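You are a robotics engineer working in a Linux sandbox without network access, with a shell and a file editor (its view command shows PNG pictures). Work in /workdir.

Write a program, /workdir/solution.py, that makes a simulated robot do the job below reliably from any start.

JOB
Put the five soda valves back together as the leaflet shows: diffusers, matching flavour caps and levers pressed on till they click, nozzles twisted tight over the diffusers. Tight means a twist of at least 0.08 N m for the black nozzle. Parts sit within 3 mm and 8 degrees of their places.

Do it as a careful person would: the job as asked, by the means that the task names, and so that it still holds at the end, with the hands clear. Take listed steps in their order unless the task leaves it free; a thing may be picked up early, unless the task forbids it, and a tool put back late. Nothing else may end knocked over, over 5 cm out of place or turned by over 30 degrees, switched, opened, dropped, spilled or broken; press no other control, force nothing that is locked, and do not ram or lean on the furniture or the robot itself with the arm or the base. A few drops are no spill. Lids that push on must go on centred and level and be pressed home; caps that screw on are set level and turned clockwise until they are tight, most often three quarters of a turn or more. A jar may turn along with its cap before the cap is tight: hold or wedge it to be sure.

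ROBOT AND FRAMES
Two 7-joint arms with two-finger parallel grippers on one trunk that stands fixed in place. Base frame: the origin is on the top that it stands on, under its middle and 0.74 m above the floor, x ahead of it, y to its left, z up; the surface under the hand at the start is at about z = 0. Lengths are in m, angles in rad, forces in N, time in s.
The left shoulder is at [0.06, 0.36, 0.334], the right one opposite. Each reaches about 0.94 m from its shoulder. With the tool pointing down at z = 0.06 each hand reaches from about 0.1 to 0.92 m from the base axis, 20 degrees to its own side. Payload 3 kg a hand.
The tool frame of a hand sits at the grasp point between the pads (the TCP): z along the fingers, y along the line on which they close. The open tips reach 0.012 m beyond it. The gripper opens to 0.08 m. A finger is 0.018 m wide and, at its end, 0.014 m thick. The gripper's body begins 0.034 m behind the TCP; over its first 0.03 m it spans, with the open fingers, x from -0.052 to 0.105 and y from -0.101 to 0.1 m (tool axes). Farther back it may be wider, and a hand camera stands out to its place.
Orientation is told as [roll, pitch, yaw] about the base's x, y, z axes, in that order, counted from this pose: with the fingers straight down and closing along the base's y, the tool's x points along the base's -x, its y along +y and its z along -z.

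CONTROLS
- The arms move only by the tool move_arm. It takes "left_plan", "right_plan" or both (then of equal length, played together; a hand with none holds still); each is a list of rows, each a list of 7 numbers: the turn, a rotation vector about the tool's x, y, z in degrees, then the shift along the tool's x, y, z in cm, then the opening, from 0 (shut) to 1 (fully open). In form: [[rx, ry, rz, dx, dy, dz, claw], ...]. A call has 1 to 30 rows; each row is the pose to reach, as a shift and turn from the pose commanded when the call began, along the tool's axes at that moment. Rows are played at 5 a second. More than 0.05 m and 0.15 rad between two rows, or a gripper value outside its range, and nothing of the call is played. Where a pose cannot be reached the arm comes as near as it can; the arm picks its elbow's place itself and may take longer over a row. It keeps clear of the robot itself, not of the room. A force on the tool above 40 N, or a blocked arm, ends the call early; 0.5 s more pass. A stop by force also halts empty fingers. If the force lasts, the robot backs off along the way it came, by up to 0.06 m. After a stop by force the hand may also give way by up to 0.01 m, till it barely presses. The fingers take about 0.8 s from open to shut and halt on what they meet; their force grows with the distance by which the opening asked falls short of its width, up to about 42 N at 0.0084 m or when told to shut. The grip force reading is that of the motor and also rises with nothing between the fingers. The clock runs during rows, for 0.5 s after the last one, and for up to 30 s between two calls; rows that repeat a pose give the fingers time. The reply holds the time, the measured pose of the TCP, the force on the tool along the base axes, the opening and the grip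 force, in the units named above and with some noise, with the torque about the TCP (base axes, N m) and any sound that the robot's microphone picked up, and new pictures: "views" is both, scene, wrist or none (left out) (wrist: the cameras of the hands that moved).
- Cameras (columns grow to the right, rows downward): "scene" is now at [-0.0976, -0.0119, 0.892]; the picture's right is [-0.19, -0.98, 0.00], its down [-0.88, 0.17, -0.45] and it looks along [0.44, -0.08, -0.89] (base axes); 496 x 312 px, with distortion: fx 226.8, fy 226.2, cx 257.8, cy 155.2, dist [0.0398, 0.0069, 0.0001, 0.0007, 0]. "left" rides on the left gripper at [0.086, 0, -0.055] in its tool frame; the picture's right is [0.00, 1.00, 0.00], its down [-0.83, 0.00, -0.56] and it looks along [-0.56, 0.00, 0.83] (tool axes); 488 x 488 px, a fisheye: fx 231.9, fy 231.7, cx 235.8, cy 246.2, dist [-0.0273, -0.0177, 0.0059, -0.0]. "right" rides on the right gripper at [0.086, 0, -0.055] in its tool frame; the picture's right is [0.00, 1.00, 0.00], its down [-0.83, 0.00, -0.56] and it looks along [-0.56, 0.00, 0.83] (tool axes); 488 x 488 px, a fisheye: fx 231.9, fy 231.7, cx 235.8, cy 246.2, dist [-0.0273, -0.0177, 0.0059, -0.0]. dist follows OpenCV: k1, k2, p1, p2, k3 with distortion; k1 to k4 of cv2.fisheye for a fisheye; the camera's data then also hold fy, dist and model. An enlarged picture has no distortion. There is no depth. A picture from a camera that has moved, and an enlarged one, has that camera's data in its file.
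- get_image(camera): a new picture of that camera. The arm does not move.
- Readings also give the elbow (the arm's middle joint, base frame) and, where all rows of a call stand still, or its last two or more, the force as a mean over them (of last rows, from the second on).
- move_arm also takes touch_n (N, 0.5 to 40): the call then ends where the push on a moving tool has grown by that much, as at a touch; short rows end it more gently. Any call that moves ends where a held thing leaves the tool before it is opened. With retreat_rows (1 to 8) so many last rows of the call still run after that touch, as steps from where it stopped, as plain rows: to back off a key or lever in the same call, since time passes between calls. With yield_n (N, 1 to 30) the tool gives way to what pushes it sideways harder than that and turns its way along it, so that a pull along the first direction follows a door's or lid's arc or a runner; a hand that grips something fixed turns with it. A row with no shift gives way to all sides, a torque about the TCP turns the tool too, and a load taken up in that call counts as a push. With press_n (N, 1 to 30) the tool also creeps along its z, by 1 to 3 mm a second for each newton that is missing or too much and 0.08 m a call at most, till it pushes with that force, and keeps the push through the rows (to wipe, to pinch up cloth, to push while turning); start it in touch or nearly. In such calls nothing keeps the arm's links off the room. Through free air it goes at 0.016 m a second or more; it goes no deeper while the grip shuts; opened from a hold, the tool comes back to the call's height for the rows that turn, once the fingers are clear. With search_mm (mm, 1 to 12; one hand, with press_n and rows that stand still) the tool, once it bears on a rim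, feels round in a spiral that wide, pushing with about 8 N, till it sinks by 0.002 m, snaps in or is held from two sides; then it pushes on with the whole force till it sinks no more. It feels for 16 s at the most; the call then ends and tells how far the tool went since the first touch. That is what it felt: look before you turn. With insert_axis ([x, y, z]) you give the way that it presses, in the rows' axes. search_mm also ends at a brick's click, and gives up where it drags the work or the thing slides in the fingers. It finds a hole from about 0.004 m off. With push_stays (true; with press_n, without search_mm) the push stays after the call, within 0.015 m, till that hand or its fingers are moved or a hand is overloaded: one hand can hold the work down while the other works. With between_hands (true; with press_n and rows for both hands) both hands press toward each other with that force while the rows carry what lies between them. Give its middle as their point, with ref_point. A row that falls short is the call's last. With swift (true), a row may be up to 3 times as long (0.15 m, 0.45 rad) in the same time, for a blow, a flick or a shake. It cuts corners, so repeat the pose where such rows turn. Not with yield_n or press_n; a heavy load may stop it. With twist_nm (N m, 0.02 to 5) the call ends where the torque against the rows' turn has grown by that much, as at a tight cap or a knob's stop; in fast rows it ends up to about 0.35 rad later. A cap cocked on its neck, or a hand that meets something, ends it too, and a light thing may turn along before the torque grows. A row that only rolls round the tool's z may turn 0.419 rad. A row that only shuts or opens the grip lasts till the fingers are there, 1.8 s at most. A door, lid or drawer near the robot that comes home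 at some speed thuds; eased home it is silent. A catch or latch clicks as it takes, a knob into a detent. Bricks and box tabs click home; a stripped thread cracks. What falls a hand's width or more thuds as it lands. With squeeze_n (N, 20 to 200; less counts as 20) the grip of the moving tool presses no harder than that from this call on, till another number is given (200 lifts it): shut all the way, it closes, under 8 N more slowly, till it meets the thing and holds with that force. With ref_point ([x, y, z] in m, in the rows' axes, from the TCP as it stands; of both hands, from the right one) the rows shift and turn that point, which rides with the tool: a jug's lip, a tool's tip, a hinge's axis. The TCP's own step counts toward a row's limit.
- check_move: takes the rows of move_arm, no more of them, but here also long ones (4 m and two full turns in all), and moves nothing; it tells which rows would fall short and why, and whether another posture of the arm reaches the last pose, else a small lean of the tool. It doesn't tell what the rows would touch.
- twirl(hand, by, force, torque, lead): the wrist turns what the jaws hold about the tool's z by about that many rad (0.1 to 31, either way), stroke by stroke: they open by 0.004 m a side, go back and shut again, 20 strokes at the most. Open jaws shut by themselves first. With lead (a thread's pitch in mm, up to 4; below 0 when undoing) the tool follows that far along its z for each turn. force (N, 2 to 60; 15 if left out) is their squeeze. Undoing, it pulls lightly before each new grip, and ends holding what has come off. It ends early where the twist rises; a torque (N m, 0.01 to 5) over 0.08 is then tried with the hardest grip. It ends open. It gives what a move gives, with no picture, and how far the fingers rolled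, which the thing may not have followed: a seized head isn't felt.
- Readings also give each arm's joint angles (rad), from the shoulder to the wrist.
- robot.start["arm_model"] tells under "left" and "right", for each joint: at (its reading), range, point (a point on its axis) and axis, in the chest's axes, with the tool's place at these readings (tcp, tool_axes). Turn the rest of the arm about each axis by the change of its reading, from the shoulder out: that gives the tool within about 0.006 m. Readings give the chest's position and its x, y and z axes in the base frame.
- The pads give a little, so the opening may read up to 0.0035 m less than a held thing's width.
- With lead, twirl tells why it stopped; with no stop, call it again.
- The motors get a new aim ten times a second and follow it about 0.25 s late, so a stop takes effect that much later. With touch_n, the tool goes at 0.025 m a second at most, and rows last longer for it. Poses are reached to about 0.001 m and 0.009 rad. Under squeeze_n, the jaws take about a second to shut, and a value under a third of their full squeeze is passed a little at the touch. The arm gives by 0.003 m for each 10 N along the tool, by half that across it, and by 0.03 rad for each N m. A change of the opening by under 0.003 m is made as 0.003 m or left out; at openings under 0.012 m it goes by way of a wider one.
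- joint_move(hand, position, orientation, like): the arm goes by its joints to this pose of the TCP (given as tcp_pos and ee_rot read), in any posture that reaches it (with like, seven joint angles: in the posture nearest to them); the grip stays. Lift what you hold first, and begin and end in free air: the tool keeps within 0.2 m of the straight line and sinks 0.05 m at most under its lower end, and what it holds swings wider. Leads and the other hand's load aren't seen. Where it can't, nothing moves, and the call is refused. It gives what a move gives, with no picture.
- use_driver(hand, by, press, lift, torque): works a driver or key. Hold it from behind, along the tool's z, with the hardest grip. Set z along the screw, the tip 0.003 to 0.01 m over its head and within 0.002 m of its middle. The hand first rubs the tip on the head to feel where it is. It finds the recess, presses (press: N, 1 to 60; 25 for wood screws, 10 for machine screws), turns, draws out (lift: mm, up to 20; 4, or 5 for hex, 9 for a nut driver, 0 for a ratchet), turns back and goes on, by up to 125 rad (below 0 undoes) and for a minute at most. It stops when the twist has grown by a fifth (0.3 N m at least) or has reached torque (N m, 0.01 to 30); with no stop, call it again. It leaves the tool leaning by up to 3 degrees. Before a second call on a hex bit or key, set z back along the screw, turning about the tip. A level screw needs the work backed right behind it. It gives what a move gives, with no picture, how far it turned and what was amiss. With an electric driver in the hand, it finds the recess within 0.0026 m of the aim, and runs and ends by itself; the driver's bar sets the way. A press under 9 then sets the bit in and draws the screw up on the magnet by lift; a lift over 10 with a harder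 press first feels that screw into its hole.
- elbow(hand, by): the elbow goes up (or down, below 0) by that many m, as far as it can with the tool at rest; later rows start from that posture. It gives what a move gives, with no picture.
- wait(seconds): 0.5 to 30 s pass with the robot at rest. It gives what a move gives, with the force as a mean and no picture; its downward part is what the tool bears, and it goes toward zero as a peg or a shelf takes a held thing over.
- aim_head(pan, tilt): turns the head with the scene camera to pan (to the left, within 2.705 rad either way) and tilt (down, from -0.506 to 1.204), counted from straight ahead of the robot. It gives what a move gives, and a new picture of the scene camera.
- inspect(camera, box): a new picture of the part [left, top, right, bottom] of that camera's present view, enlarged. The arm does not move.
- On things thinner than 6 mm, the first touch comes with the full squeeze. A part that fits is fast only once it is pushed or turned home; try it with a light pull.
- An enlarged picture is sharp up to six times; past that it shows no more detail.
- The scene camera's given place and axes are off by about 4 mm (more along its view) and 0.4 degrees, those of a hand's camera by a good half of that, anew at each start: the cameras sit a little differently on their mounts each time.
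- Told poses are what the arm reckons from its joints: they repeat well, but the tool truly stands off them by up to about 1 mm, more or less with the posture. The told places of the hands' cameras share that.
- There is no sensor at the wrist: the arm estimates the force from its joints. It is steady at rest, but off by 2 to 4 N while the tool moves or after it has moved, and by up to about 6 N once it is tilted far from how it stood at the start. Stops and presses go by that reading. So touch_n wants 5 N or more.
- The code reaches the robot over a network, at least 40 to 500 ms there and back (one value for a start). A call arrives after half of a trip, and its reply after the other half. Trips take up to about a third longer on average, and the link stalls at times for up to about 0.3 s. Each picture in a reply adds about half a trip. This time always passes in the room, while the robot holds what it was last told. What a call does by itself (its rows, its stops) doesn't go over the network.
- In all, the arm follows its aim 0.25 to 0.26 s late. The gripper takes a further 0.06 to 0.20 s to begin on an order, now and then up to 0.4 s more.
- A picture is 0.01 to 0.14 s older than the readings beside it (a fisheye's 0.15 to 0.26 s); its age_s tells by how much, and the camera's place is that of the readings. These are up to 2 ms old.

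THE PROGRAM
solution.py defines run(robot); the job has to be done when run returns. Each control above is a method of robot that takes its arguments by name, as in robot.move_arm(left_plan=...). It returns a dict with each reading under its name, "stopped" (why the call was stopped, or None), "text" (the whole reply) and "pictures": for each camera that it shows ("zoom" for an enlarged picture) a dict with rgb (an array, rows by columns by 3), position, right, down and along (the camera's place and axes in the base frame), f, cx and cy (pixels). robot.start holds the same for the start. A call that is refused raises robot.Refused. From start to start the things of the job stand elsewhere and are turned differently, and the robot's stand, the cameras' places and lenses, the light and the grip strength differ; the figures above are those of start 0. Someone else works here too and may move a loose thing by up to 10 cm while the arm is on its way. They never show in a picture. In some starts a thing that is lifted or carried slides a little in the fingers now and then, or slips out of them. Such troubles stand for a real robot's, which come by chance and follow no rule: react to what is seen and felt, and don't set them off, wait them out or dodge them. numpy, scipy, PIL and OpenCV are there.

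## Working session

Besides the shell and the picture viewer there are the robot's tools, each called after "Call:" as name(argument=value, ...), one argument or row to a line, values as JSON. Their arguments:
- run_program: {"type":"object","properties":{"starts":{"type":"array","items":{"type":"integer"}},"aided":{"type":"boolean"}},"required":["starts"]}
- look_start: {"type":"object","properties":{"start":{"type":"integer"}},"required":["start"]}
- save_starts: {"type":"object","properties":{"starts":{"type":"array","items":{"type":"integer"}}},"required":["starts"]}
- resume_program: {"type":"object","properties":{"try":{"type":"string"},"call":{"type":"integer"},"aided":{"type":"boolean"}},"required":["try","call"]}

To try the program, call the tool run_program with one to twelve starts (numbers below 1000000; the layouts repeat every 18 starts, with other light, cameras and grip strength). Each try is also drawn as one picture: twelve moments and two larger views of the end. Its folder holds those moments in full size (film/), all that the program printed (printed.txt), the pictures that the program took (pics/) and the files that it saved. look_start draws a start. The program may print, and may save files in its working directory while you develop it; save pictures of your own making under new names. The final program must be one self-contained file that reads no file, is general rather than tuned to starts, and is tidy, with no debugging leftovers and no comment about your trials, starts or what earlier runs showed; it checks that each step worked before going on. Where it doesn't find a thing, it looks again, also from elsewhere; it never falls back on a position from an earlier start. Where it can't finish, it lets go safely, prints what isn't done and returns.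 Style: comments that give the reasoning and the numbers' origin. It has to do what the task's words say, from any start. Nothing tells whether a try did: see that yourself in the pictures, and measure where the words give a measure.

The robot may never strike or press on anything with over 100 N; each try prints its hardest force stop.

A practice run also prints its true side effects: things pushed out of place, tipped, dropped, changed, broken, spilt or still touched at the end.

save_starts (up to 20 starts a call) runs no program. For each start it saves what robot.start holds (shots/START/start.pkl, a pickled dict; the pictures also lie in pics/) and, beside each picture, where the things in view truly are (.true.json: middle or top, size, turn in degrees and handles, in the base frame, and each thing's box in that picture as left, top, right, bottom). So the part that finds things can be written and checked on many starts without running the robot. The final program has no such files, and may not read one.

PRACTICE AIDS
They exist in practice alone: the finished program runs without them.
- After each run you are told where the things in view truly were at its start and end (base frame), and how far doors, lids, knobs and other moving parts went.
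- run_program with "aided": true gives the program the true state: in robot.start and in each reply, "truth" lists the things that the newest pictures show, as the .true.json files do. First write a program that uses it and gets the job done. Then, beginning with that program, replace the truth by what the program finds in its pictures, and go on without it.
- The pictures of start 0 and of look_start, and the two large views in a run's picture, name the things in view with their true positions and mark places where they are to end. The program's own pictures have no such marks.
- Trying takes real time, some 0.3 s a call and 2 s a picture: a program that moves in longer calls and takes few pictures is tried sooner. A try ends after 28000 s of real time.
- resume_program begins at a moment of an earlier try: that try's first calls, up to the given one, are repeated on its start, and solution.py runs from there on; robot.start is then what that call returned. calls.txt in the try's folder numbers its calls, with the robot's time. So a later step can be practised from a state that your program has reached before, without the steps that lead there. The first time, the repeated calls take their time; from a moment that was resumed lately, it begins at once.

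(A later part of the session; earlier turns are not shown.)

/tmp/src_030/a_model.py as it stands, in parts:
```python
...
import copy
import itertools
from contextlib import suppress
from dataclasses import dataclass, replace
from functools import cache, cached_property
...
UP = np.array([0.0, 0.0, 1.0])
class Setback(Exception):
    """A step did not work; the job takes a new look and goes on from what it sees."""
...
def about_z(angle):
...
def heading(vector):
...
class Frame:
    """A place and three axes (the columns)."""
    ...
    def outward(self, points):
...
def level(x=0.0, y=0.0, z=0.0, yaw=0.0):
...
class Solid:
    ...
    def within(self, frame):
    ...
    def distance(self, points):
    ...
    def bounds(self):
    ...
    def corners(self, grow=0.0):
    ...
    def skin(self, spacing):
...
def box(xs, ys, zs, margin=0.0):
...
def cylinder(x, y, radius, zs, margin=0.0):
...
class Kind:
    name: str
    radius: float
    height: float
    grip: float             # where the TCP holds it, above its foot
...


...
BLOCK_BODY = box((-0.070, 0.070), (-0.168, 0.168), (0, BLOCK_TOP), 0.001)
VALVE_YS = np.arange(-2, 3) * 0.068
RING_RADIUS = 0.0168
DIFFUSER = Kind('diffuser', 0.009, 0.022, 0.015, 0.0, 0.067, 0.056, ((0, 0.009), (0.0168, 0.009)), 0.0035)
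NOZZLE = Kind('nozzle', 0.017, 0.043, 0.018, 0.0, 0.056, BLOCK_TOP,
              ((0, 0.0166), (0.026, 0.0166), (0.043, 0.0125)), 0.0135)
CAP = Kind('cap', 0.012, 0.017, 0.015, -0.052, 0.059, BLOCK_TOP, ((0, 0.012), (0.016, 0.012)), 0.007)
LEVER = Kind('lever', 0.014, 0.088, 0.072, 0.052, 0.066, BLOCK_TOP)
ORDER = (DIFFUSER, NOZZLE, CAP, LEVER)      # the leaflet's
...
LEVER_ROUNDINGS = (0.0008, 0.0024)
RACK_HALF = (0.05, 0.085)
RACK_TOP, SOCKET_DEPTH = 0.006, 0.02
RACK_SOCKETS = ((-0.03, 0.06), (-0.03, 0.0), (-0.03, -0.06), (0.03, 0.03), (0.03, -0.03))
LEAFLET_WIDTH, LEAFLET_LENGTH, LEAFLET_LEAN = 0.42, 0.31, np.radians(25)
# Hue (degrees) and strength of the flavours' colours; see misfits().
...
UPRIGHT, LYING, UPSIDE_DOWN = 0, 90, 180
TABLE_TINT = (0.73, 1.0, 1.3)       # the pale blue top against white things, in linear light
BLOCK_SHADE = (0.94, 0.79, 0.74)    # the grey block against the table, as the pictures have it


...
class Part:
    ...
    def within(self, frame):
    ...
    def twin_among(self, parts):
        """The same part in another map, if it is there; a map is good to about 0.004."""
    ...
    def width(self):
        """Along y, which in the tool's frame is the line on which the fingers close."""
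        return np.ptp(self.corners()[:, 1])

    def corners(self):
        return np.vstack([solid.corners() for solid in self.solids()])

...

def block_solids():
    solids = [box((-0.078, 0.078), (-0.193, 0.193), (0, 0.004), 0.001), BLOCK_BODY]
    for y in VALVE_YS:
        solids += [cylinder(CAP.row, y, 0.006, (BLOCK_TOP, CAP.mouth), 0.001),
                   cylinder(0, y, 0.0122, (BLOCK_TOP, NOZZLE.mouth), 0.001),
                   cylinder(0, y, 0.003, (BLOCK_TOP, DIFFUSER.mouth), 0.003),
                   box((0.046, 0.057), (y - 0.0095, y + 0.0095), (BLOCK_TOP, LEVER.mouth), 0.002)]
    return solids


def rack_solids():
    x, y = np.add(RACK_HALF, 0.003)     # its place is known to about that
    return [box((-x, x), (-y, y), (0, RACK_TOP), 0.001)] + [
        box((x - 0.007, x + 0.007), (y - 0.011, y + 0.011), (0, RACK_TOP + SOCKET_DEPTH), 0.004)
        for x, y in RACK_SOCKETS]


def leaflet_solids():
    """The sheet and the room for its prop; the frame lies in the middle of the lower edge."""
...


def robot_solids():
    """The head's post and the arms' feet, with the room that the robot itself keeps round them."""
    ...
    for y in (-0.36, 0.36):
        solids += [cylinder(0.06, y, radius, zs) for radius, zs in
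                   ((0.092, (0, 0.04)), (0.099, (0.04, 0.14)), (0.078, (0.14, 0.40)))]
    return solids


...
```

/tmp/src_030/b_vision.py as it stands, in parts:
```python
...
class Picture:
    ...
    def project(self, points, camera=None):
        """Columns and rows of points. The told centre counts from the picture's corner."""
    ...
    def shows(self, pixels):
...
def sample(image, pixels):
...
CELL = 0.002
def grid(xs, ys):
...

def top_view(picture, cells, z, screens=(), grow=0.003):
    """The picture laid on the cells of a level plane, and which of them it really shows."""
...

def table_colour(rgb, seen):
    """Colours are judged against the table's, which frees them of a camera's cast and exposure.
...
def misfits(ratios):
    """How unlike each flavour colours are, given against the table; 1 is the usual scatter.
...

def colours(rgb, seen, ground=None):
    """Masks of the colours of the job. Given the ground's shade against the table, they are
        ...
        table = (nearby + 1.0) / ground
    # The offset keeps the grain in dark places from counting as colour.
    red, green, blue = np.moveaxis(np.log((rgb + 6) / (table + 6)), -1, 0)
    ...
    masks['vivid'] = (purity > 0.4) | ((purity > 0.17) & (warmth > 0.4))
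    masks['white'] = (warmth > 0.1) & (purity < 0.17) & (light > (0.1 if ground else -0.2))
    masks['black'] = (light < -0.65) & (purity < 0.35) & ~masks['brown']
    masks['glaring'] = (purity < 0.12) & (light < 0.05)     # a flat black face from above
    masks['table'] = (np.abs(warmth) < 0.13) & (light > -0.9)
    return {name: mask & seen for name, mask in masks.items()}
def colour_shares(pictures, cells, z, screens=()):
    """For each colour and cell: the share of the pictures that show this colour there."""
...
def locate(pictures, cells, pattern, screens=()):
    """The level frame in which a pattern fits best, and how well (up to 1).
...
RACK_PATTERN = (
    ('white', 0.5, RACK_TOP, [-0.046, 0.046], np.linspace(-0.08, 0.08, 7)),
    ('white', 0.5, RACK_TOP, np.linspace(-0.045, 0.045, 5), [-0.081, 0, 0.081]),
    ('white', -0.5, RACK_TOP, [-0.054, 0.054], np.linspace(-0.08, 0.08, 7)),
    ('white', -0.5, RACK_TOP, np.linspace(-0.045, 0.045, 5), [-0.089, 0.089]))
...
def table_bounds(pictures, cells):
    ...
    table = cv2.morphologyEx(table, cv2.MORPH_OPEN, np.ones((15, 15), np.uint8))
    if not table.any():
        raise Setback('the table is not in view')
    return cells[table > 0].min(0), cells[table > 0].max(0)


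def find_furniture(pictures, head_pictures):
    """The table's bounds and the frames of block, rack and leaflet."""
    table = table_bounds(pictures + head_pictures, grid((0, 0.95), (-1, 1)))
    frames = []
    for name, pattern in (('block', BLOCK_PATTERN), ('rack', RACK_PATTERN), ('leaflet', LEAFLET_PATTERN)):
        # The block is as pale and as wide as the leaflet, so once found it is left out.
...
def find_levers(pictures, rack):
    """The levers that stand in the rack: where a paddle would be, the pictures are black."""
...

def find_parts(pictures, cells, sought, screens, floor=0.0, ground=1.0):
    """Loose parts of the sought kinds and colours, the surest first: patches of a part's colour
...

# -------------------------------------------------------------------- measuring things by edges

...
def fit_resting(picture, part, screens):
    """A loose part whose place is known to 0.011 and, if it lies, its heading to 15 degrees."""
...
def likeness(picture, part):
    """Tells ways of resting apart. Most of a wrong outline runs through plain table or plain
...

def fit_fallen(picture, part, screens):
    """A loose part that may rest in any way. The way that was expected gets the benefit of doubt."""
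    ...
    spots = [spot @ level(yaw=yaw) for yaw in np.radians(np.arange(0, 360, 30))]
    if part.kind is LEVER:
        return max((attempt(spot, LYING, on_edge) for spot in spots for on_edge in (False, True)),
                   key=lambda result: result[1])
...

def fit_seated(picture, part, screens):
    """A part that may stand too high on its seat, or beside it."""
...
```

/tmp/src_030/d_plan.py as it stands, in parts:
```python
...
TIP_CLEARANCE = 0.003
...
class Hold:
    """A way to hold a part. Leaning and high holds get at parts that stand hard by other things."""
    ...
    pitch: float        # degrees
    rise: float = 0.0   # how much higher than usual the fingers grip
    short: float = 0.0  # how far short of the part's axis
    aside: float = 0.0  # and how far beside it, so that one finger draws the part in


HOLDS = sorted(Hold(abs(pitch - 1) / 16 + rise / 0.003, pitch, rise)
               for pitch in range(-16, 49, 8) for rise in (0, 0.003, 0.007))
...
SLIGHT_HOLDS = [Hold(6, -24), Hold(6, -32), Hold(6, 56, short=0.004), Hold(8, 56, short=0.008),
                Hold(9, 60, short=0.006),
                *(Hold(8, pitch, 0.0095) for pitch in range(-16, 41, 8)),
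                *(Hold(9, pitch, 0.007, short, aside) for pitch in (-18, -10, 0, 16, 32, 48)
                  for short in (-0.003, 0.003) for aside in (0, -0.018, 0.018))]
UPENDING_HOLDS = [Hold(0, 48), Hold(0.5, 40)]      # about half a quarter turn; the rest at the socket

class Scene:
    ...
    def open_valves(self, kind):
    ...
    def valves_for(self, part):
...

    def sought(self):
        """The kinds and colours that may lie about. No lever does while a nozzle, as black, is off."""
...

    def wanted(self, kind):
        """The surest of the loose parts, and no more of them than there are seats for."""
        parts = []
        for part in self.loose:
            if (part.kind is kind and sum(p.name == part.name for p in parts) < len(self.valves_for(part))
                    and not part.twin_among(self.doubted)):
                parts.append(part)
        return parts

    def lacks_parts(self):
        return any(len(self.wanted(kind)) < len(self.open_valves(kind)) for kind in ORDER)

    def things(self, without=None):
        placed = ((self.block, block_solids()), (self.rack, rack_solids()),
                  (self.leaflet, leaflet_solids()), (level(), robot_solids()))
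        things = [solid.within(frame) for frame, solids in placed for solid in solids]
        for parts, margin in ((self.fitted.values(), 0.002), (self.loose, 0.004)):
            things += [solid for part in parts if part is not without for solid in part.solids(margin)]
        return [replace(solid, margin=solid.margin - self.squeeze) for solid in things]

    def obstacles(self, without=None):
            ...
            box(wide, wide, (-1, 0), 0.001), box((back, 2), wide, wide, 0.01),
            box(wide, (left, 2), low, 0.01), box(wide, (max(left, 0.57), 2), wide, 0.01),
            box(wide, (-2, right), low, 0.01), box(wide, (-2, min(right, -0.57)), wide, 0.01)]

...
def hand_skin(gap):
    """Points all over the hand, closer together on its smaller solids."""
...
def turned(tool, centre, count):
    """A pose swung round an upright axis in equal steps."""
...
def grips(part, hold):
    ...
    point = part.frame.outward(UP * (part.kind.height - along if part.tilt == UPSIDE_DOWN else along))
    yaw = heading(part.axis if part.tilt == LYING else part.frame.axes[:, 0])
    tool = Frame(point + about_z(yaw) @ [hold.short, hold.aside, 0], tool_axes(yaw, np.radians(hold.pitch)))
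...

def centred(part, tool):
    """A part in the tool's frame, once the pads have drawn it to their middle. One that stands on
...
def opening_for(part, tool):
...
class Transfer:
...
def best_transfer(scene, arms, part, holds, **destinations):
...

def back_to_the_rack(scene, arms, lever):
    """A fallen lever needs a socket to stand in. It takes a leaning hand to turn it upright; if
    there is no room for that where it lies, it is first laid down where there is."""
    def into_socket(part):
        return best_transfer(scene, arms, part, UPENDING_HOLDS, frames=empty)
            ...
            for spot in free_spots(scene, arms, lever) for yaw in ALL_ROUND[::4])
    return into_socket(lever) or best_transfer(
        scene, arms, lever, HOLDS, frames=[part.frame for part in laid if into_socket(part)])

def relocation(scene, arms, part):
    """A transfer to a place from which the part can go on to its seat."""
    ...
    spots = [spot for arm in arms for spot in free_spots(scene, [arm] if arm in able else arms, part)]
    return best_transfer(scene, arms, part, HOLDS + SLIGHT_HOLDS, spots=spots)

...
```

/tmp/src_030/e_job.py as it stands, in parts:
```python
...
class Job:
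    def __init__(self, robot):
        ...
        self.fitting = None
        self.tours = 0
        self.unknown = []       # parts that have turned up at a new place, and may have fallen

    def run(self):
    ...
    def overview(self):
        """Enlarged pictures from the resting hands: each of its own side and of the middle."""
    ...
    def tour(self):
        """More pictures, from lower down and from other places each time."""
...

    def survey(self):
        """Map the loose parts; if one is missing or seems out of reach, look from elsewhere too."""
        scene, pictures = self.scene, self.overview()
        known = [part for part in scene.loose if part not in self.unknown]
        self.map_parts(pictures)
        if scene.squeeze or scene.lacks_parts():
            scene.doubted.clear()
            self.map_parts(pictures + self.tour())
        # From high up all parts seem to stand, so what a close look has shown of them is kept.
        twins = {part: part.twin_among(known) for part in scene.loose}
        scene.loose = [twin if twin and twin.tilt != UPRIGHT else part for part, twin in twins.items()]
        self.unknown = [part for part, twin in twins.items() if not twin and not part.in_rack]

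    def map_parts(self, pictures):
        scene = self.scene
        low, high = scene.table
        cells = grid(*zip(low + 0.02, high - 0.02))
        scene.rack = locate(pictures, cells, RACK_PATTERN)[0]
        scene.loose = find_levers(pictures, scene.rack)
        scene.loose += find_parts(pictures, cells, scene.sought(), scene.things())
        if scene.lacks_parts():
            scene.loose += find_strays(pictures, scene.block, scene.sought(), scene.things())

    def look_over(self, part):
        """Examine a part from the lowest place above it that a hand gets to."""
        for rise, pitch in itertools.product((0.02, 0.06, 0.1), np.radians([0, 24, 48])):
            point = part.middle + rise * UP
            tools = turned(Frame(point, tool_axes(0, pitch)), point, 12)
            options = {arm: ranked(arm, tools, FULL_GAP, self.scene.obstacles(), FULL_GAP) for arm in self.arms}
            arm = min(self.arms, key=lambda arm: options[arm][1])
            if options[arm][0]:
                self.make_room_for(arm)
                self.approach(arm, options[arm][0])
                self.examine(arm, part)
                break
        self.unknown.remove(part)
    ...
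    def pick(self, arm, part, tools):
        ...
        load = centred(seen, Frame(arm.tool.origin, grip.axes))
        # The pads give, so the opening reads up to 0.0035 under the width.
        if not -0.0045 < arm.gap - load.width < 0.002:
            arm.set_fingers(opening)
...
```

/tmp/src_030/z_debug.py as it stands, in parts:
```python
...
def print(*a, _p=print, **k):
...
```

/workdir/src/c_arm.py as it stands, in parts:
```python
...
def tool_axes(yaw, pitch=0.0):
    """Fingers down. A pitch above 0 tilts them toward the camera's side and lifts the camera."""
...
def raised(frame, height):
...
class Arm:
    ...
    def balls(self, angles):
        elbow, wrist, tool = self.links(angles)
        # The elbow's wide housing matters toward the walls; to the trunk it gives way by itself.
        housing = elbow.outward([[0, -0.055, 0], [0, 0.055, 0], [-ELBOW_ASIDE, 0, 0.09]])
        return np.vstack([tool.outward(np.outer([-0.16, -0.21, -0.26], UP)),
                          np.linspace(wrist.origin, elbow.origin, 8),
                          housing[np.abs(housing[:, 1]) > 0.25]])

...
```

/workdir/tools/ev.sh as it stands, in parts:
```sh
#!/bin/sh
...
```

```bash
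cd /workdir; W=150 tools/ev.sh 030_start50 | sed -n '/DROPPED lever/,$p' | head -24; echo; W=150 tools/ev.sh 030_start52 | head -28; echo;  W=150 tools/ev.sh 030_start57 | sed -n '/DROPPED lever/,$p' | head -22
```

```text
[897] DROPPED lever [0.404 -0.608 0.154]
[898] PRINT the lever slipped out of the fingers
[916] fit_fallen lever [0.335 -0.579 0.003] sup 0.64 axis [-0.97 -0.24 0. ] vs truth [-4.9 -411.2 -90.2] tilt 0
[916] plan lever [0.335 -0.579] right to [0.375 -0.504 0.006 ] grips 1 pitch 48 cost 4.15
[924] fit_fallen lever [0.332 -0.579 0.003] sup 0.57 axis [-0.97 -0.24 0. ] vs truth [-8.2 -410.6 -90.2] tilt 0
[948] PRINT the lever does not go back into the rack
[1003] PRINT the lever is not where it was
[1041] fit_fallen lever [0.333 -0.582 0.003] sup 0.61 axis [-0.99 -0.11 0. ] vs truth [-6.6 -417.2 -90.2] tilt 0
[1041] plan lever [0.333 -0.582 ] right to [0.376 -0.624 0.006 ] grips 1 pitch 48 cost 3.63
[1050] fit_fallen lever [0.329 -0.581 0.003] sup 0.47 axis [0.98 0.19 0. ] vs truth [-63.5 -424.6 -90.2] tilt 0
[1050] PRINT the lever is not where it was
[1068] PRINT the lever is not where it was
[1106] PRINT the lever is not where it was
[1145] PRINT the lever is not where it was
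[1185] fit_fallen lever [0.333 -0.581 0.003] sup 0.57 axis [-0.97 -0.24 0. ] vs truth [-7.7 -413.4 -90.2] tilt 0
[1185] plan lever [0.333 -0.581] right to [0.376 -0.624 0.006 ] grips 1 pitch 48 cost 3.79
[1193] fit_fallen lever [0.330 -0.582 0.003] sup 0.50 axis [-0.99 -0.15 0. ] vs truth [-10. -416.6 -90.2] tilt 0
[1220] PRINT the lever is not where it was
[1230] PRINT the left arm does not get there
[1234] PRINT the left arm does not get there
[1238] PRINT the left arm does not get there
[1242] plan None
[1242] PRINT no lever is in view and in reach
[1268] plan None

[206] plan diffuser [0.194 0.384] right to [0.54 -0.568 0. ] grips 1 pitch -32 cost 14.18
[221] PRINT the right arm does not get there
[243] plan diffuser [0.194 0.382] right to [0.64 -0.528 0. ] grips 3 pitch -24 cost 24.71
[579] DROPPED cap [0.305 0.013 0.121]
[580] PRINT the orange cap slipped out of the fingers
[598] fit_fallen orange cap [0.333 0.008 0.058] sup 0.83 axis [0. 0. -1.] vs truth [0.3 -0.2 -0.5] tilt 180
[598] plan orange cap [0.333 0.008] right to [0.64 -0.528 0.017] grips 2 pitch 0 cost 34.42
[620] plan orange cap [0.64 -0.528] right to [0.631 -0.528 0.014] grips 4 pitch 56 cost 24.61
[647] plan orange cap [0.639 -0.530] right to [0.297 0.312 0.004] grips 1 pitch -8 cost 13.14
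[661] PRINT the fingers missed the orange cap
[672] plan orange cap [0.637 -0.529] right to [0.297 0.312 0.004] grips 1 pitch -8 cost 13.07
[680] plan orange cap [0.633 -0.523] right to [0.297 0.312 0.004] grips 1 pitch -8 cost 12.97
[865] PRINT the lever slipped out of the fingers
[881] fit_fallen lever [0.576 -0.245 0.013] sup 0.61 axis [0.01 -1. 0. ] vs truth [159.1 -120.7 -80.5] tilt 0
[900] DROPPED lever [0.454 -0.379 0.155]
[901] PRINT the lever slipped out of the fingers
[918] fit_fallen lever [0.463 -0.536 0.003] sup 0.85 axis [-0.35 0.94 0. ] vs truth [56.3 -463.7 -90.2] tilt 0
[928] fit_fallen lever [0.577 -0.246 0.003] sup 0.63 axis [0.03 -1. 0. ] vs truth [159.3 -121.7 -90.2] tilt 0
[928] plan lever [0.463 -0.536] right to [0.342 0.353 0.003] grips 1 pitch 0 cost 19.77
[940] fit_fallen lever [0.462 -0.535 0.003] sup 0.67 axis [-0.34 0.94 0. ] vs truth [54.4 -463. -90.2] tilt 0
[959] plan lever [0.4 0.312] right to [0.485 -0.395 0.006 ] grips 1 pitch 48 cost 3.46
[967] fit_fallen lever [0.4 0.313 0.003] sup 0.60 axis [-0.8 0.6 0. ] vs truth [4.7 395.4 -90.2] tilt 0
[967] plan lever [0.4 0.313] left to [0.571 0.272 0.003] grips 1 pitch 0 cost 19.63
[979] fit_fallen lever [0.399 0.313 0.003] sup 0.72 axis [0.81 -0.59 0. ] vs truth [-39.4 426.9 -90.2] tilt 0
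[979] plan lever [0.399 0.313 ] right to [0.485 -0.395 0.006 ] grips 1 pitch 48 cost 3.46
[991] fit_fallen lever [0.4 0.313 0.003] sup 0.60 axis [-0.81 0.59 0. ] vs truth [4.9 395.6 -90.2] tilt 0
[991] plan lever [0.4 0.313] left to [0.571 0.272 0.003] grips 1 pitch 0 cost 19.63
[1003] fit_fallen lever [0.399 0.312 0.003] sup 0.71 axis [0.81 -0.59 0. ] vs truth [-39. 426.9 -90.2] tilt 0

[747] DROPPED lever [0.459 -0.369 0.154]
[748] PRINT the lever slipped out of the fingers
[765] fit_fallen lever [0.405 -0.469 0.003] sup 0.72 axis [-0.98 0.22 0. ] vs truth [15. -309.6 -90.2] tilt 0
[795] plan None
[795] PRINT no lever is in view and in reach
[826] plan None
[826] PRINT no lever is in view and in reach
[858] fit_fallen lever [0.555 -0.140 0.003] sup 0.43 axis [0.23 0.97 0. ] vs truth [132.3 -0.7 -90.2] tilt 0
[858] PRINT the lever is not where it was
[889] plan None
[889] PRINT no lever is in view and in reach
[923] fit_fallen lever [0.546 -0.138 0.013] sup 0.35 axis [0.29 0.96 0. ] vs truth [121.2 1.8 -80.5] tilt 0
[923] PRINT the lever is not where it was
[959] fit_fallen lever [0.557 -0.141 0.003] sup 0.49 axis [0.22 0.98 0. ] vs truth [134.8 -1.9 -90.2] tilt 0
[959] PRINT the lever is not where it was
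[991] plan lever [0.405 -0.469] right to [0.457 0.355 0.003] grips 1 pitch -8 cost 23.82
[999] fit_fallen lever [0.406 -0.470 0.003] sup 0.68 axis [-0.98 0.21 0. ] vs truth [15.5 -309.7 -90.2] tilt 0
[1002] PRINT stopped in row 2 (right hand): the force on the tool changed by as much as was asked; the commanded pose now lies on the row's line, as f
[1043] fit_fallen lever [0.555 -0.141 0.003] sup 0.51 axis [0.22 0.98 0. ] vs truth [132.5 -1.3 -90.2] tilt 0
[1043] plan None
[1043] PRINT no lever is in view and in reach
[1074] plan None
```

```bash
cd /workdir; python tools/elbow.py 027_start2 030_start56 028_start36 028_start37 028_start4 030_start50 030_start54 030_start55 030_start53 030_start52
```

```text
027_start2 -0.538 0.774 (0.011, 619.0, 0.012, 0.64, -0.53) (0.145, 412.0, -0.051, -0.91, 0.28) max j3 0.276
030_start56 -0.546 0.756 (0.02, 814.0, -0.007, 0.73, -0.5) (0.155, 176.0, -0.12, -0.85, 0.22) max j3 1.014
028_start36 -0.788 0.51 (0.243, 529.0, -0.068, -0.45, 0.2) (0.023, 355.0, 0.017, 0.4, -0.34) max j3 0.372
028_start37 -0.796 0.502 (0.267, 552.0, -0.059, -0.33, 0.21) (0.017, 300.0, -0.037, 0.33, -0.32) max j3 0.735
028_start4 -0.794 0.51 (0.264, 523.0, -0.119, -0.27, 0.27) (0.022, 107.0, -0.005, 0.4, -0.34) max j3 0.379
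030_start50 -0.876 0.778 (0.234, 748.0, 0.005, -1.0, 0.35) (0.251, 1463.0, -0.01, 0.74, -0.5) max j3 0.314
030_start54 -0.784 0.512 (0.256, 312.0, -0.009, 0.63, -0.53) (-0.016, 1045.0, 0.007, 0.69, -0.52) max j3 0.246
030_start55 -0.79 0.512 (0.236, 616.0, -0.087, -0.53, 0.2) (0.026, 551.0, -0.01, 0.33, -0.34) max j3 0.344
030_start53 -0.638 0.656 (0.099, 482.0, 0.003, -0.36, 0.33) (0.129, 1096.0, -0.014, 0.74, -0.5) max j3 0.981
030_start52 -0.688 0.608 (0.127, 944.0, 0.003, -0.42, 0.44) (0.072, 186.0, -0.084, -0.35, 0.24) max j3 0.532
```

```bash
cd /workdir; cat > /tmp/t3.py <<'E'
exec(open('/workdir/tools/dev.py').read())
e=next(entries('030_start50','table_bounds')); pics,cells=e[2]
t=colour_shares(pics,cells,0.0)['table']
ims=[cv2.resize(np.ascontiguousarray(p.data['rgb'][...,::-1]),(400,300)) for p in pics[:1]+pics[4:5]]+[cv2.resize(cv2.cvtColor((t[::-1,::-1]*255).astype(np.uint8),cv2.COLOR_GRAY2BGR),(400,190))]
mont(ims,3)
E
python /tmp/t3.py; grep -h "valve None" runs/030_start50/trace.txt | cut -c1-120 | head -5
```

```text
[73 84s] plan orange cap [ 0.208 -0.328] left valve None to [0.58  0.544 0.   ] grips 1 pitch -8 cost 31.88 90.1s
[81 127s] plan orange cap [ 0.2063 -0.33  ] left valve None to [0.58  0.544 0.   ] grips 2 pitch -10 cost 32.42 56.5s
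[589 1083s] plan red cap [ 0.2533 -0.4822] right valve None to [0.4315 0.244  0.012 ] grips 1 pitch 32 cost 26.57 4.6s
[615 1137s] plan red cap [0.4337 0.2522] left valve None to [0.4371 0.244  0.0041] grips 1 pitch -16 cost 5.76 245.1s
[672 1270s] plan blue cap [ 0.554 -0.56 ] right valve None to [0.44  0.244 0.   ] grips 31 pitch 0 cost 1.13 37.0s
```

View /tmp/a.png

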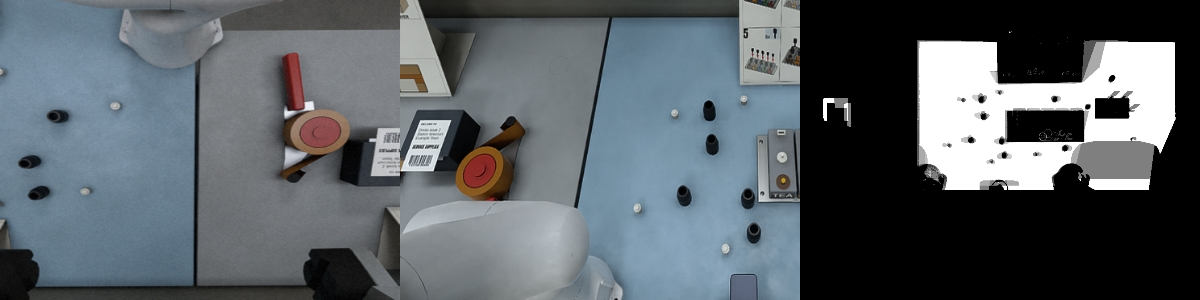

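```bash
cd /workdir; cat > /tmp/t3.py <<'E'
exec(open('/workdir/tools/dev.py').read())
ims=[]
for run,ns in (('030_start52',(881,928,967,979)),('030_start50',(916,924,1050,1193)),('030_start57',(765,858,999))):
    for e in entries(run,'fit_fallen'):
        if e[1] in ns: ims.append(overlay(e[2][0],e[3][0],f'{run} {e[1]} {e[3][1]:.2f}',300,e[2][2]))
mont(ims,4)
E
python /tmp/t3.py
```

```text
(no output)
```

View /tmp/a.png

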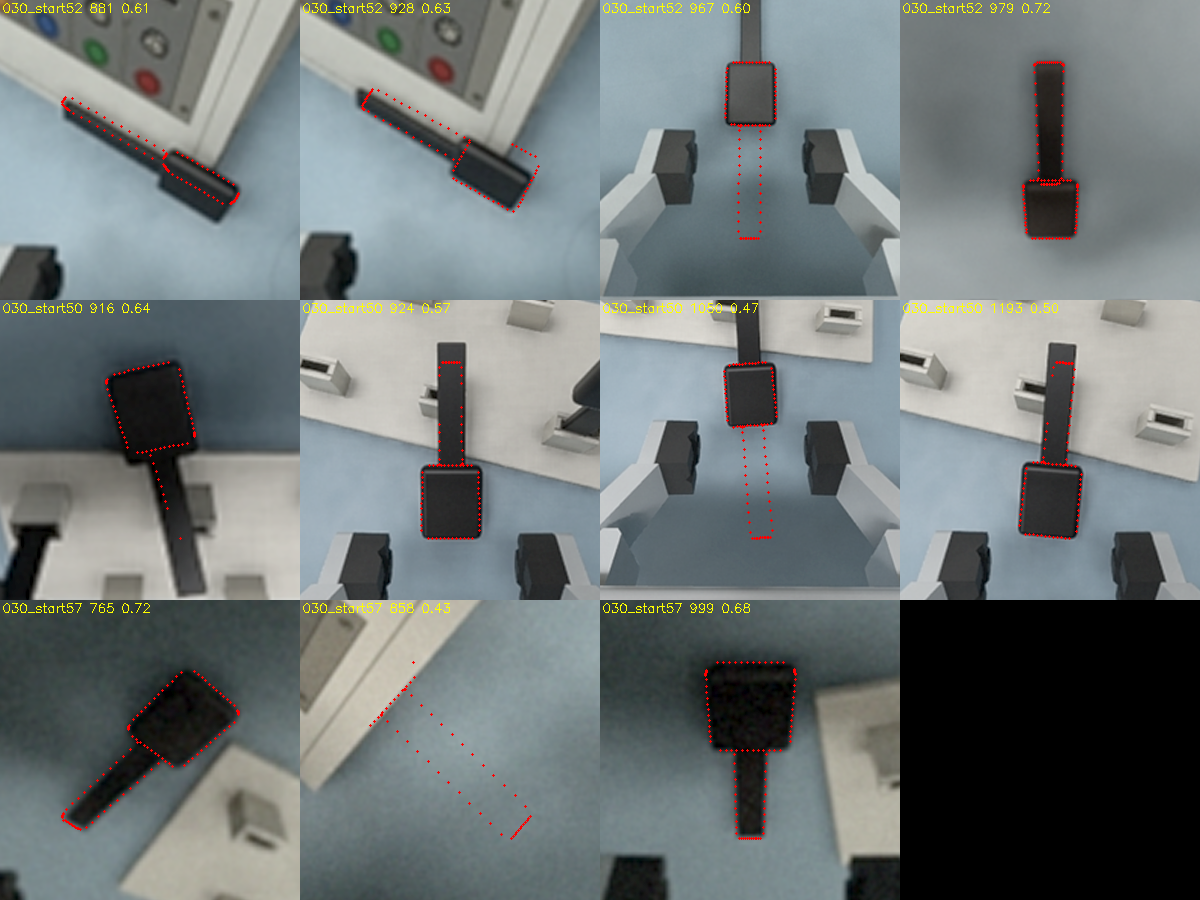

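```bash
cd /workdir; cat > /tmp/t3.py <<'E'
exec(open('/workdir/tools/dev.py').read())
ims=[]
E=[e for e in entries('030_start56','find_parts') if len(e[2])>4 and len(e[2][0])>4]
e=E[1]; print([x[1] for x in E]); pics,cells,sought,screens,floor,ground=e[2]
i,j=np.unravel_index(np.linalg.norm(cells-[.288,.233],axis=-1).argmin(),cells.shape[:2])
for p in pics:
    rgb,seen=top_view(p,cells,floor+.015,screens); m=colours(rgb,seen,ground)
    if not p.shows(p.project(np.array([.288,.233,.06]))): continue
    table=table_colour(rgb,seen); nearby = cv2.medianBlur(np.where(seen[..., None], rgb, table * ground).astype(np.uint8), 41)
    print(rgb[i,j],nearby[i,j],table,seen[i,j],misfits(rgb[i,j]/((nearby[i,j]+1.)/ground)).round(1))
    a=rgb.copy(); a[~seen]=a[~seen]*0.5+[0,0,100]; b=a.copy(); b[m['brown']]=[255,255,0]
    ims.append(cv2.resize(np.vstack([x[i-25:i+25,j-25:j+25,::-1] for x in (a,b)]).astype(np.uint8),None,fx=3,fy=3,interpolation=0))
mont(ims,8)
E
python /tmp/t3.py
```

```text
[536, 662, 726, 792, 818]
[95.8101 75.6199 62.0582] [127  95  79] [135.3027 120.7185 107.0738] True [10.  12.   9.5  9.1  6. ]
[105.4722  82.7337  67.1785] [139 104  86] [147.8905 132.1259 117.465 ] True [10.  11.9  9.3  9.5  6.3]
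[50.5407 27.6992 14.0047] [108  86  74] [115.0329 109.8239 101.2975] True [5.1 5.5 1.8 8.8 9.8]
[30.2191 10.3341  3.3358] [134 101  84] [143.4255 128.2298 113.8953] True [ 7.3  8.   4.2 10.9 10.3]
[19.0556  4.3115  0.5429] [133 100  83] [142.445  127.3297 113.2801] False [ 8.9  9.7  5.9 12.3 11.3]
[115.9335  94.4515  78.2439] [118  88  73] [126.5173 112.4609  99.2718] True [ 9.9 12.  10.2  6.9  4.3]
[47.7062 24.9115 11.4165] [98 78 67] [104.5688  99.453   91.2066] True [4.8 5.2 1.5 8.7 9.6]
```

View /tmp/a.png

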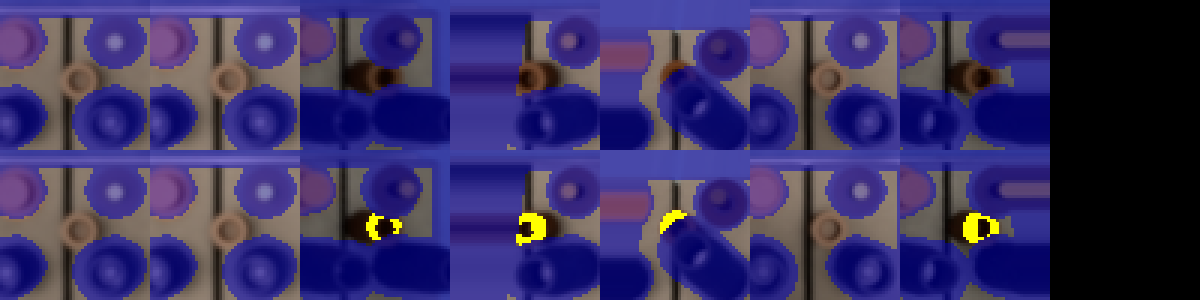

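```bash
cd /workdir/tools && python3 - <<'E'
from ed import edit
edit('a_model.py',
"BLOCK_SHADE = (0.94, 0.79, 0.74)    # the grey block against the table, as the pictures have it\n", "",
('        """Along y, which in the tool', "    def corners(self):"),
'''        """In the tool's frame: along the line on which the fingers close, where they hold it."""
        held = min(self.solids(), key=lambda solid: solid.distance(np.zeros((1, 3))))
        return np.ptp(held.corners()[:, 1])

''',
("def block_solids", "def leaflet_solids"),
'''def block_solids():
    """Foot plate and body, then each valve's stud, boss, pin and slot."""
    solids = [box((-0.078, 0.078), (-0.193, 0.193), (0, 0.006), 0.001), BLOCK_BODY]
    for y in VALVE_YS:
        solids += [cylinder(CAP.row, y, 0.006, (0, CAP.mouth), 0.001),
                   cylinder(0, y, 0.0122, (0, NOZZLE.mouth), 0.001),
                   cylinder(0, y, 0.003, (0, DIFFUSER.mouth), 0.003),
                   box((0.046, 0.057), (y - 0.0095, y + 0.0095), (0, LEVER.mouth), 0.002)]
    return solids


def rack_solids():
    return [RACK_PLATE] + [box((x - 0.007, x + 0.007), (y - 0.011, y + 0.011), (0, RACK_TOP + SOCKET_DEPTH), 0.004)
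                           for x, y in RACK_SOCKETS]


''',
"""RACK_HALF = (0.05, 0.085)
RACK_TOP, SOCKET_DEPTH = 0.006, 0.02
""", """RACK_TOP, SOCKET_DEPTH = 0.006, 0.02
RACK_PLATE = box((-0.053, 0.053), (-0.088, 0.088), (0, RACK_TOP), 0.001)    # with 0.003 for the map's error
""",
"""        solids += [cylinder(0.06, y, radius, zs) for radius, zs in
                   ((0.092, (0, 0.04)), (0.099, (0.04, 0.14)), (0.078, (0.14, 0.40)))]""",
"""        solids += [cylinder(0.06, y, radius, zs, 0.003) for radius, zs in
                   ((0.089, (0, 0.04)), (0.096, (0.043, 0.137)), (0.075, (0.14, 0.40)))]""")
edit('b_vision.py',
("def colours(rgb", "    # The offset keeps"),
'''def colours(rgb, seen, locally=False):
    """Masks of the colours of the job. Small things are judged against the table nearby,
    shadows and all."""
    table = table_colour(rgb, seen)
    if locally:
        table = cv2.medianBlur(np.where(seen[..., None], rgb, table).astype(np.uint8), 41) + 1.0
''',
"(light > (0.1 if ground else -0.2))", "(light > (0.1 if locally else -0.2))",
"    masks['glaring'] = (purity < 0.12) & (light < 0.05)     # a flat black face from above\n", "",
("    if not table.any():", "def find_furniture"),
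'''    if not table.any():
        raise Setback('the table is not in view')
    # Smaller patches of its colour are things that stand beyond it.
    patches = cv2.connectedComponents(table)[1]
    sizes = np.bincount(patches.ravel())[patches] * table
    top = cells[sizes > sizes.max() / 4]
    return top.min(0), top.max(0)


''',
("def find_parts(", "# -------------------------------------------------------------------- measuring"),
'''def patchiness(votes, seen, radius):
    """Near 1 where the views agree on a patch of just about this radius."""
    away = np.hypot(*np.mgrid[-25:26, -25:26]) * CELL
    inside, outside = (
        cv2.filter2D(np.float32(votes), -1, area / area.sum())
        / np.maximum(cv2.filter2D(np.float32(seen), -1, area / area.sum()), 0.8)
        for area in (away < 0.8 * radius, np.abs(away - 2.2 * radius) < 0.004))
    return cv2.GaussianBlur(inside - 1.5 * outside, (0, 0), 1.0)


def find_parts(pictures, cells, sought, screens):
    """The parts of the sought kinds and colours that are on the table, the surest first."""
    # Laid on a plane through the parts' bodies, the patches of all views overlap at the parts.
    views = [top_view(picture, cells, 0.015, screens) for picture in pictures]
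    masks, seen = [colours(*view, locally=True) for view in views], sum(view[1] for view in views)
    scores = np.reshape([patchiness(sum(mask[colour] for mask in masks), seen, kind.radius)
                         for kind, colour in sought], (-1, *seen.shape))
    for solid in screens:
        scores[:, distances(solid, cells, 0.015) < solid.margin + 0.004] = 0
    parts = []
    while scores.max(initial=0) > 0.42 and len(parts) < 40:
        which, i, j = np.unravel_index(scores.argmax(), scores.shape)
        parts.append(Part(*sought[which], level(*cells[i, j])))
        extent = max(parts[-1].kind.radius + 0.012, 0.8 * parts[-1].kind.height)
        scores[:, np.linalg.norm(cells - cells[i, j], axis=-1) < extent] = 0
    return parts


def find_changes(before, now, cells, plates, furniture, parts):
    """Level spots, on the table or one of the plates, where something has turned up between two
    sets of the same views. This finds a fallen part whatever it lies on and however it glares.
    The solids of the parts cover the changes that are accounted for."""
    floors = np.max([plate.bounds[1][2] * (distances(plate, cells, 0.001) < 0) for plate in plates], axis=0)
    scores = np.zeros(floors.shape, np.float32)
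    for floor in np.unique(floors):
        screens = parts + [solid for solid in furniture if solid.bounds[1][2] > floor + 0.03]
        votes = count = np.zeros_like(scores)
        for earlier, later in zip(before, now):
            (old, seen), (new, _) = (top_view(p, cells, floor + 0.01, screens, 0.005) for p in (earlier, later))
            ratio = np.log((new + 10) / (old + 10))
            change = np.linalg.norm(ratio - np.median(ratio[seen], axis=0), axis=-1)
            # Grain and the parts' soft shadows stay under 0.2.
            votes, count = votes + seen * np.clip((change - 0.2) / 0.2, 0, 1), count + seen
        votes, count = (cv2.GaussianBlur(total, (0, 0), 0.007 / CELL) for total in (votes, count))
        scores[floors == floor] = (votes / np.maximum(count, 1.5))[floors == floor]
    spots = []
    while scores.max() > 0.15:
        place = np.unravel_index(scores.argmax(), scores.shape)
        spots.append(level(*cells[place], floors[place]))
        scores[np.linalg.norm(cells - cells[place], axis=-1) < 0.02] = 0
    return spots


''',
"def top_view(picture", '''def distances(solid, cells, z):
    return solid.distance(np.insert(cells, 2, z, axis=-1).reshape(-1, 3)).reshape(cells.shape[:2])


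def top_view(picture''',
("def fit_fallen(", "def fit_seated"),
'''def darkness(picture, lever):
    """The share of a lying lever's length that is darker than the ground beside it. Its edges
    alone are a poor judge, for it seldom lies quite flat."""
    spine = lever.frame.outward(np.outer(np.arange(0.004, LEVER.height - 0.002, 0.004), UP))
    aside = (LEVER.radius + 0.006) * np.cross(lever.axis, UP)
    left, middle, right = sample(picture.rgb, picture.project([spine - aside, spine, spine + aside])).sum(-1)
    return np.mean(middle < 0.85 * np.minimum(left, right))


def fit_fallen(picture, part, screens):
    """A loose part that may rest in any way. The way that was expected gets the benefit of doubt."""
    spot = level(*part.middle[:2], part.bottom, heading(part.axis))
    spots = [spot @ level(yaw=yaw) for yaw in np.radians(np.arange(0, 360, 30))]
    if part.kind is LEVER:
        guesses = [part.resting(spot, LYING, on_edge) for spot in spots for on_edge in (False, True)]
        seen, _ = max((fit_resting(picture, guess, []) for guess in guesses),
                      key=lambda result: result[1] + darkness(picture, result[0]))
        return seen, darkness(picture, seen)
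    guesses = [part.resting(spot), part.resting(spot, UPSIDE_DOWN), *(part.resting(spot, LYING) for spot in spots)]
    return max((fit_resting(picture, guess, screens) for guess in guesses),
               key=lambda result: likeness(picture, result[0]) + 0.05 * result[0].axis @ part.axis)


''')
edit('c_arm.py',
"""        # The elbow's wide housing matters toward the walls; to the trunk it gives way by itself.
""", """        # The elbow's wide housing counts where it stands farther out than any work place has to
        # allow for. To the trunk it gives way by itself.
""",
"housing[np.abs(housing[:, 1]) > 0.25]", "housing[np.abs(housing[:, 1]) > 0.49]")
edit('d_plan.py',
"(max(left, 0.57), 2)", "(max(left, 0.5), 2)", "(-2, min(right, -0.57))", "(-2, min(right, -0.5))",
"""    rise: float = 0.0   # how much higher than usual the fingers grip
    short: float = 0.0  # how far short of the part's axis
    aside: float = 0.0  # and how far beside it, so that one finger draws the part in
""", """    rise: float = 0.0   # how much nearer than usual to the part's top the fingers grip
    short: float = 0.0  # how far short of its axis
    aside: float = 0.0  # how far beside it, so that one finger draws the part in
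    above: float = 0.0  # how far above it, if the part lies
    askew: float = 0.0  # and by how many degrees they are not square to it
""",
"""UPENDING_HOLDS =""",
"""LYING_HOLDS = sorted(Hold(4 + abs(askew) / 15 + above / 0.008, pitch, -0.004, above=above, askew=askew)
                     for pitch in (-16, 0, 16, 32) for above in (0, 0.008) for askew in (0, -15, 15, -30, 30, 45))
# A lever that lies hard by something is taken by its stem, or by the ends of its paddle.
LEVER_HOLDS = [*(Hold(4, pitch, rise) for pitch in (0, -16, 16, 32) for rise in (-0.032, -0.06)),
               *(Hold(6, pitch, -0.001, short) for pitch in (0, -8, 8) for short in (-0.017, 0.017))]
UPENDING_HOLDS =""",
("    def sought(self):", "    def things"),
'''    def wanted(self, kind):
        """The surest of the loose parts, and no more of them than there are seats for."""
        parts = []
        for part in self.loose:
            if part.kind is kind and sum(p.name == part.name for p in parts) < len(self.valves_for(part)):
                parts.append(part)
        return parts

    def missing(self):
        """The kind and colour of each part that is neither on the block nor in the map."""
        needed = Counter((kind, kind.colour or self.flavours[valve])
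                         for kind in ORDER for valve in self.open_valves(kind))
        return list((needed - Counter((part.kind, part.colour) for part in self.loose)).elements())

    def furniture(self):
        placed = ((self.block, block_solids()), (self.rack, rack_solids()),
                  (self.leaflet, leaflet_solids()), (level(), robot_solids()))
        return [solid.within(frame) for frame, solids in placed for solid in solids]

''',
("        placed = ((self.block, block_solids()), (self.rack, rack_solids()),\n                  (self.leaflet, leaflet_solids()), (level(), robot_solids()))\n        things =", "        for parts, margin in"),
"        things = self.furniture()\n",
"margin=solid.margin - self.squeeze)", "margin=max(solid.margin - self.squeeze, 0))",
("    yaw = heading(part.axis if", "def centred"),
'''    yaw = heading(part.axis if part.tilt == LYING else part.frame.axes[:, 0]) + np.radians(hold.askew)
    tool = Frame(point + about_z(yaw) @ [hold.short, hold.aside, 0], tool_axes(yaw, np.radians(hold.pitch)))
    # A leaning hand dips with a corner.
    above = max(part.bottom + TIP_CLEARANCE - tool.outward(hand_skin(0))[:, 2].min(), hold.above)
    if part.tilt == LYING or part.kind is LEVER:
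        # End to end, the pads take hold above the axis, lest one of them slip into the bore.
        tools = [raised(tool, max(above, k % 2 * 0.6 * part.kind.bore)) for k, tool in enumerate(turned(tool, point, 4))]
        return [[tool] for tool in tools if straddles(tool, part)]
    return [turned(raised(tool, above), point, 36)]


def straddles(tool, part):
    hand = tool.outward(hand_skin(round(opening_for(part, tool), 3)))
    return all(solid.distance(hand).min() > 0.001 for solid in part.solids())


''',
"""        if part.kind is LEVER:
            grip_cost += 100 * load.width   # its flat faces give a surer hold than its edges""",
"""        if part.kind is LEVER or part.tilt == LYING:
            grip_cost += 100 * load.width   # the narrow way across gives the surer hold""",
("def back_to_the_rack", "    def into_socket"),
'''def back_to_the_rack(scene, arms, lever):
    """A fallen lever needs a socket to stand in. It takes a leaning hand to turn it upright; if
    there is no room for that, or it may be propped on something, it is first laid in the open."""
''',
("    return into_socket(lever) or", "def relocation"),
'''    skin = np.vstack([solid.skin(0.01) for solid in lever.solids()])
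    lies_flat = all(solid.distance(skin).min() > 0.002 for solid in scene.things(without=lever))
    return lies_flat and into_socket(lever) or best_transfer(
        scene, arms, lever, HOLDS + LEVER_HOLDS, frames=[part.frame for part in laid if into_socket(part)])


''',
"HOLDS + SLIGHT_HOLDS, spots=spots)", "HOLDS + LYING_HOLDS * (part.tilt == LYING) + SLIGHT_HOLDS, spots=spots)")
edit('a_model.py', "import itertools\n", "import itertools\nfrom collections import Counter\n",
"    name: str\n    radius: float", "    name: str\n    colour: str | None      # a cap has that of its flavour\n    radius: float",
"Kind('diffuser', ", "Kind('diffuser', 'white', ", "Kind('nozzle', ", "Kind('nozzle', 'black', ", "Kind('cap', ", "Kind('cap', None, ", "Kind('lever', ", "Kind('lever', 'black', ")
edit('e_job.py',
("    def survey(self):", "    def look_over"),
'''    def survey(self):
        """Map the loose parts; if one is missing or seems out of reach, look from elsewhere too."""
        scene, pictures = self.scene, self.overview()
        known = [part for part in scene.loose if part not in self.unknown]
        self.map_parts(pictures)
        if scene.squeeze or scene.missing():
            scene.doubted.clear()
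            self.map_parts(pictures + self.tour())
        # From high up all parts seem to stand, so what a close look has shown of them is kept.
        twins = {part: part.twin_among(known) for part in scene.loose}
        scene.loose = [twin if twin and twin.tilt != UPRIGHT else part for part, twin in twins.items()]
        self.unknown = [part for part, twin in twins.items() if not twin and not part.in_rack]
        self.first_survey = self.first_survey or (pictures, list(scene.loose))

    def map_parts(self, pictures):
        def trusted(parts):
            return [part for part in parts if not part.twin_among(scene.doubted)]

        scene = self.scene
        low, high = scene.table
        cells = grid(*zip(low + 0.02, high - 0.02))
        scene.rack = locate(pictures, cells, RACK_PATTERN)[0]
        scene.loose = trusted(find_levers(pictures, scene.rack))
        sought = [(kind, colour) for kind, colour in dict.fromkeys(scene.missing()) if kind is not LEVER]
        scene.loose += trusted(find_parts(pictures, cells, sought, scene.things()))
        if scene.missing() and self.first_survey:
            before, parts = self.first_survey
            solids = [solid for part in (*parts, *scene.loose, *scene.fitted.values()) for solid in part.solids()]
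            plates = [BLOCK_BODY.within(scene.block), RACK_PLATE.within(scene.rack)]
            spots = find_changes(before, pictures, grid(*zip(low, high)), plates, scene.furniture(), solids)
            for kind, colour in scene.missing():
                strays = (Part(kind, colour, spot).resting(spot, LYING if kind is LEVER else UPRIGHT) for spot in spots)
                scene.loose += trusted(stray for stray in strays if not stray.twin_among(scene.loose))[:1]

''',
"""        # The pads give, so the opening reads up to 0.0035 under the width.
        if not -0.0045 < arm.gap - load.width < 0.002:""",
"""        # The pads give, so the opening reads up to 0.0035 under the width; a lying part may turn.
        narrowest = min(load.width, 2 * seen.kind.radius, seen.kind.height) if seen.tilt == LYING else load.width
        if not narrowest - 0.0045 < arm.gap < load.width + 0.002:""",
"        self.tours = 0\n", "        self.tours = 0\n        self.first_survey = None    # its pictures and parts\n")
E
cd ..; grep -n "lacks_parts\|RACK_HALF\|sought()" src/*.py; tools/build.sh
```

```text
2036 solution.py
```

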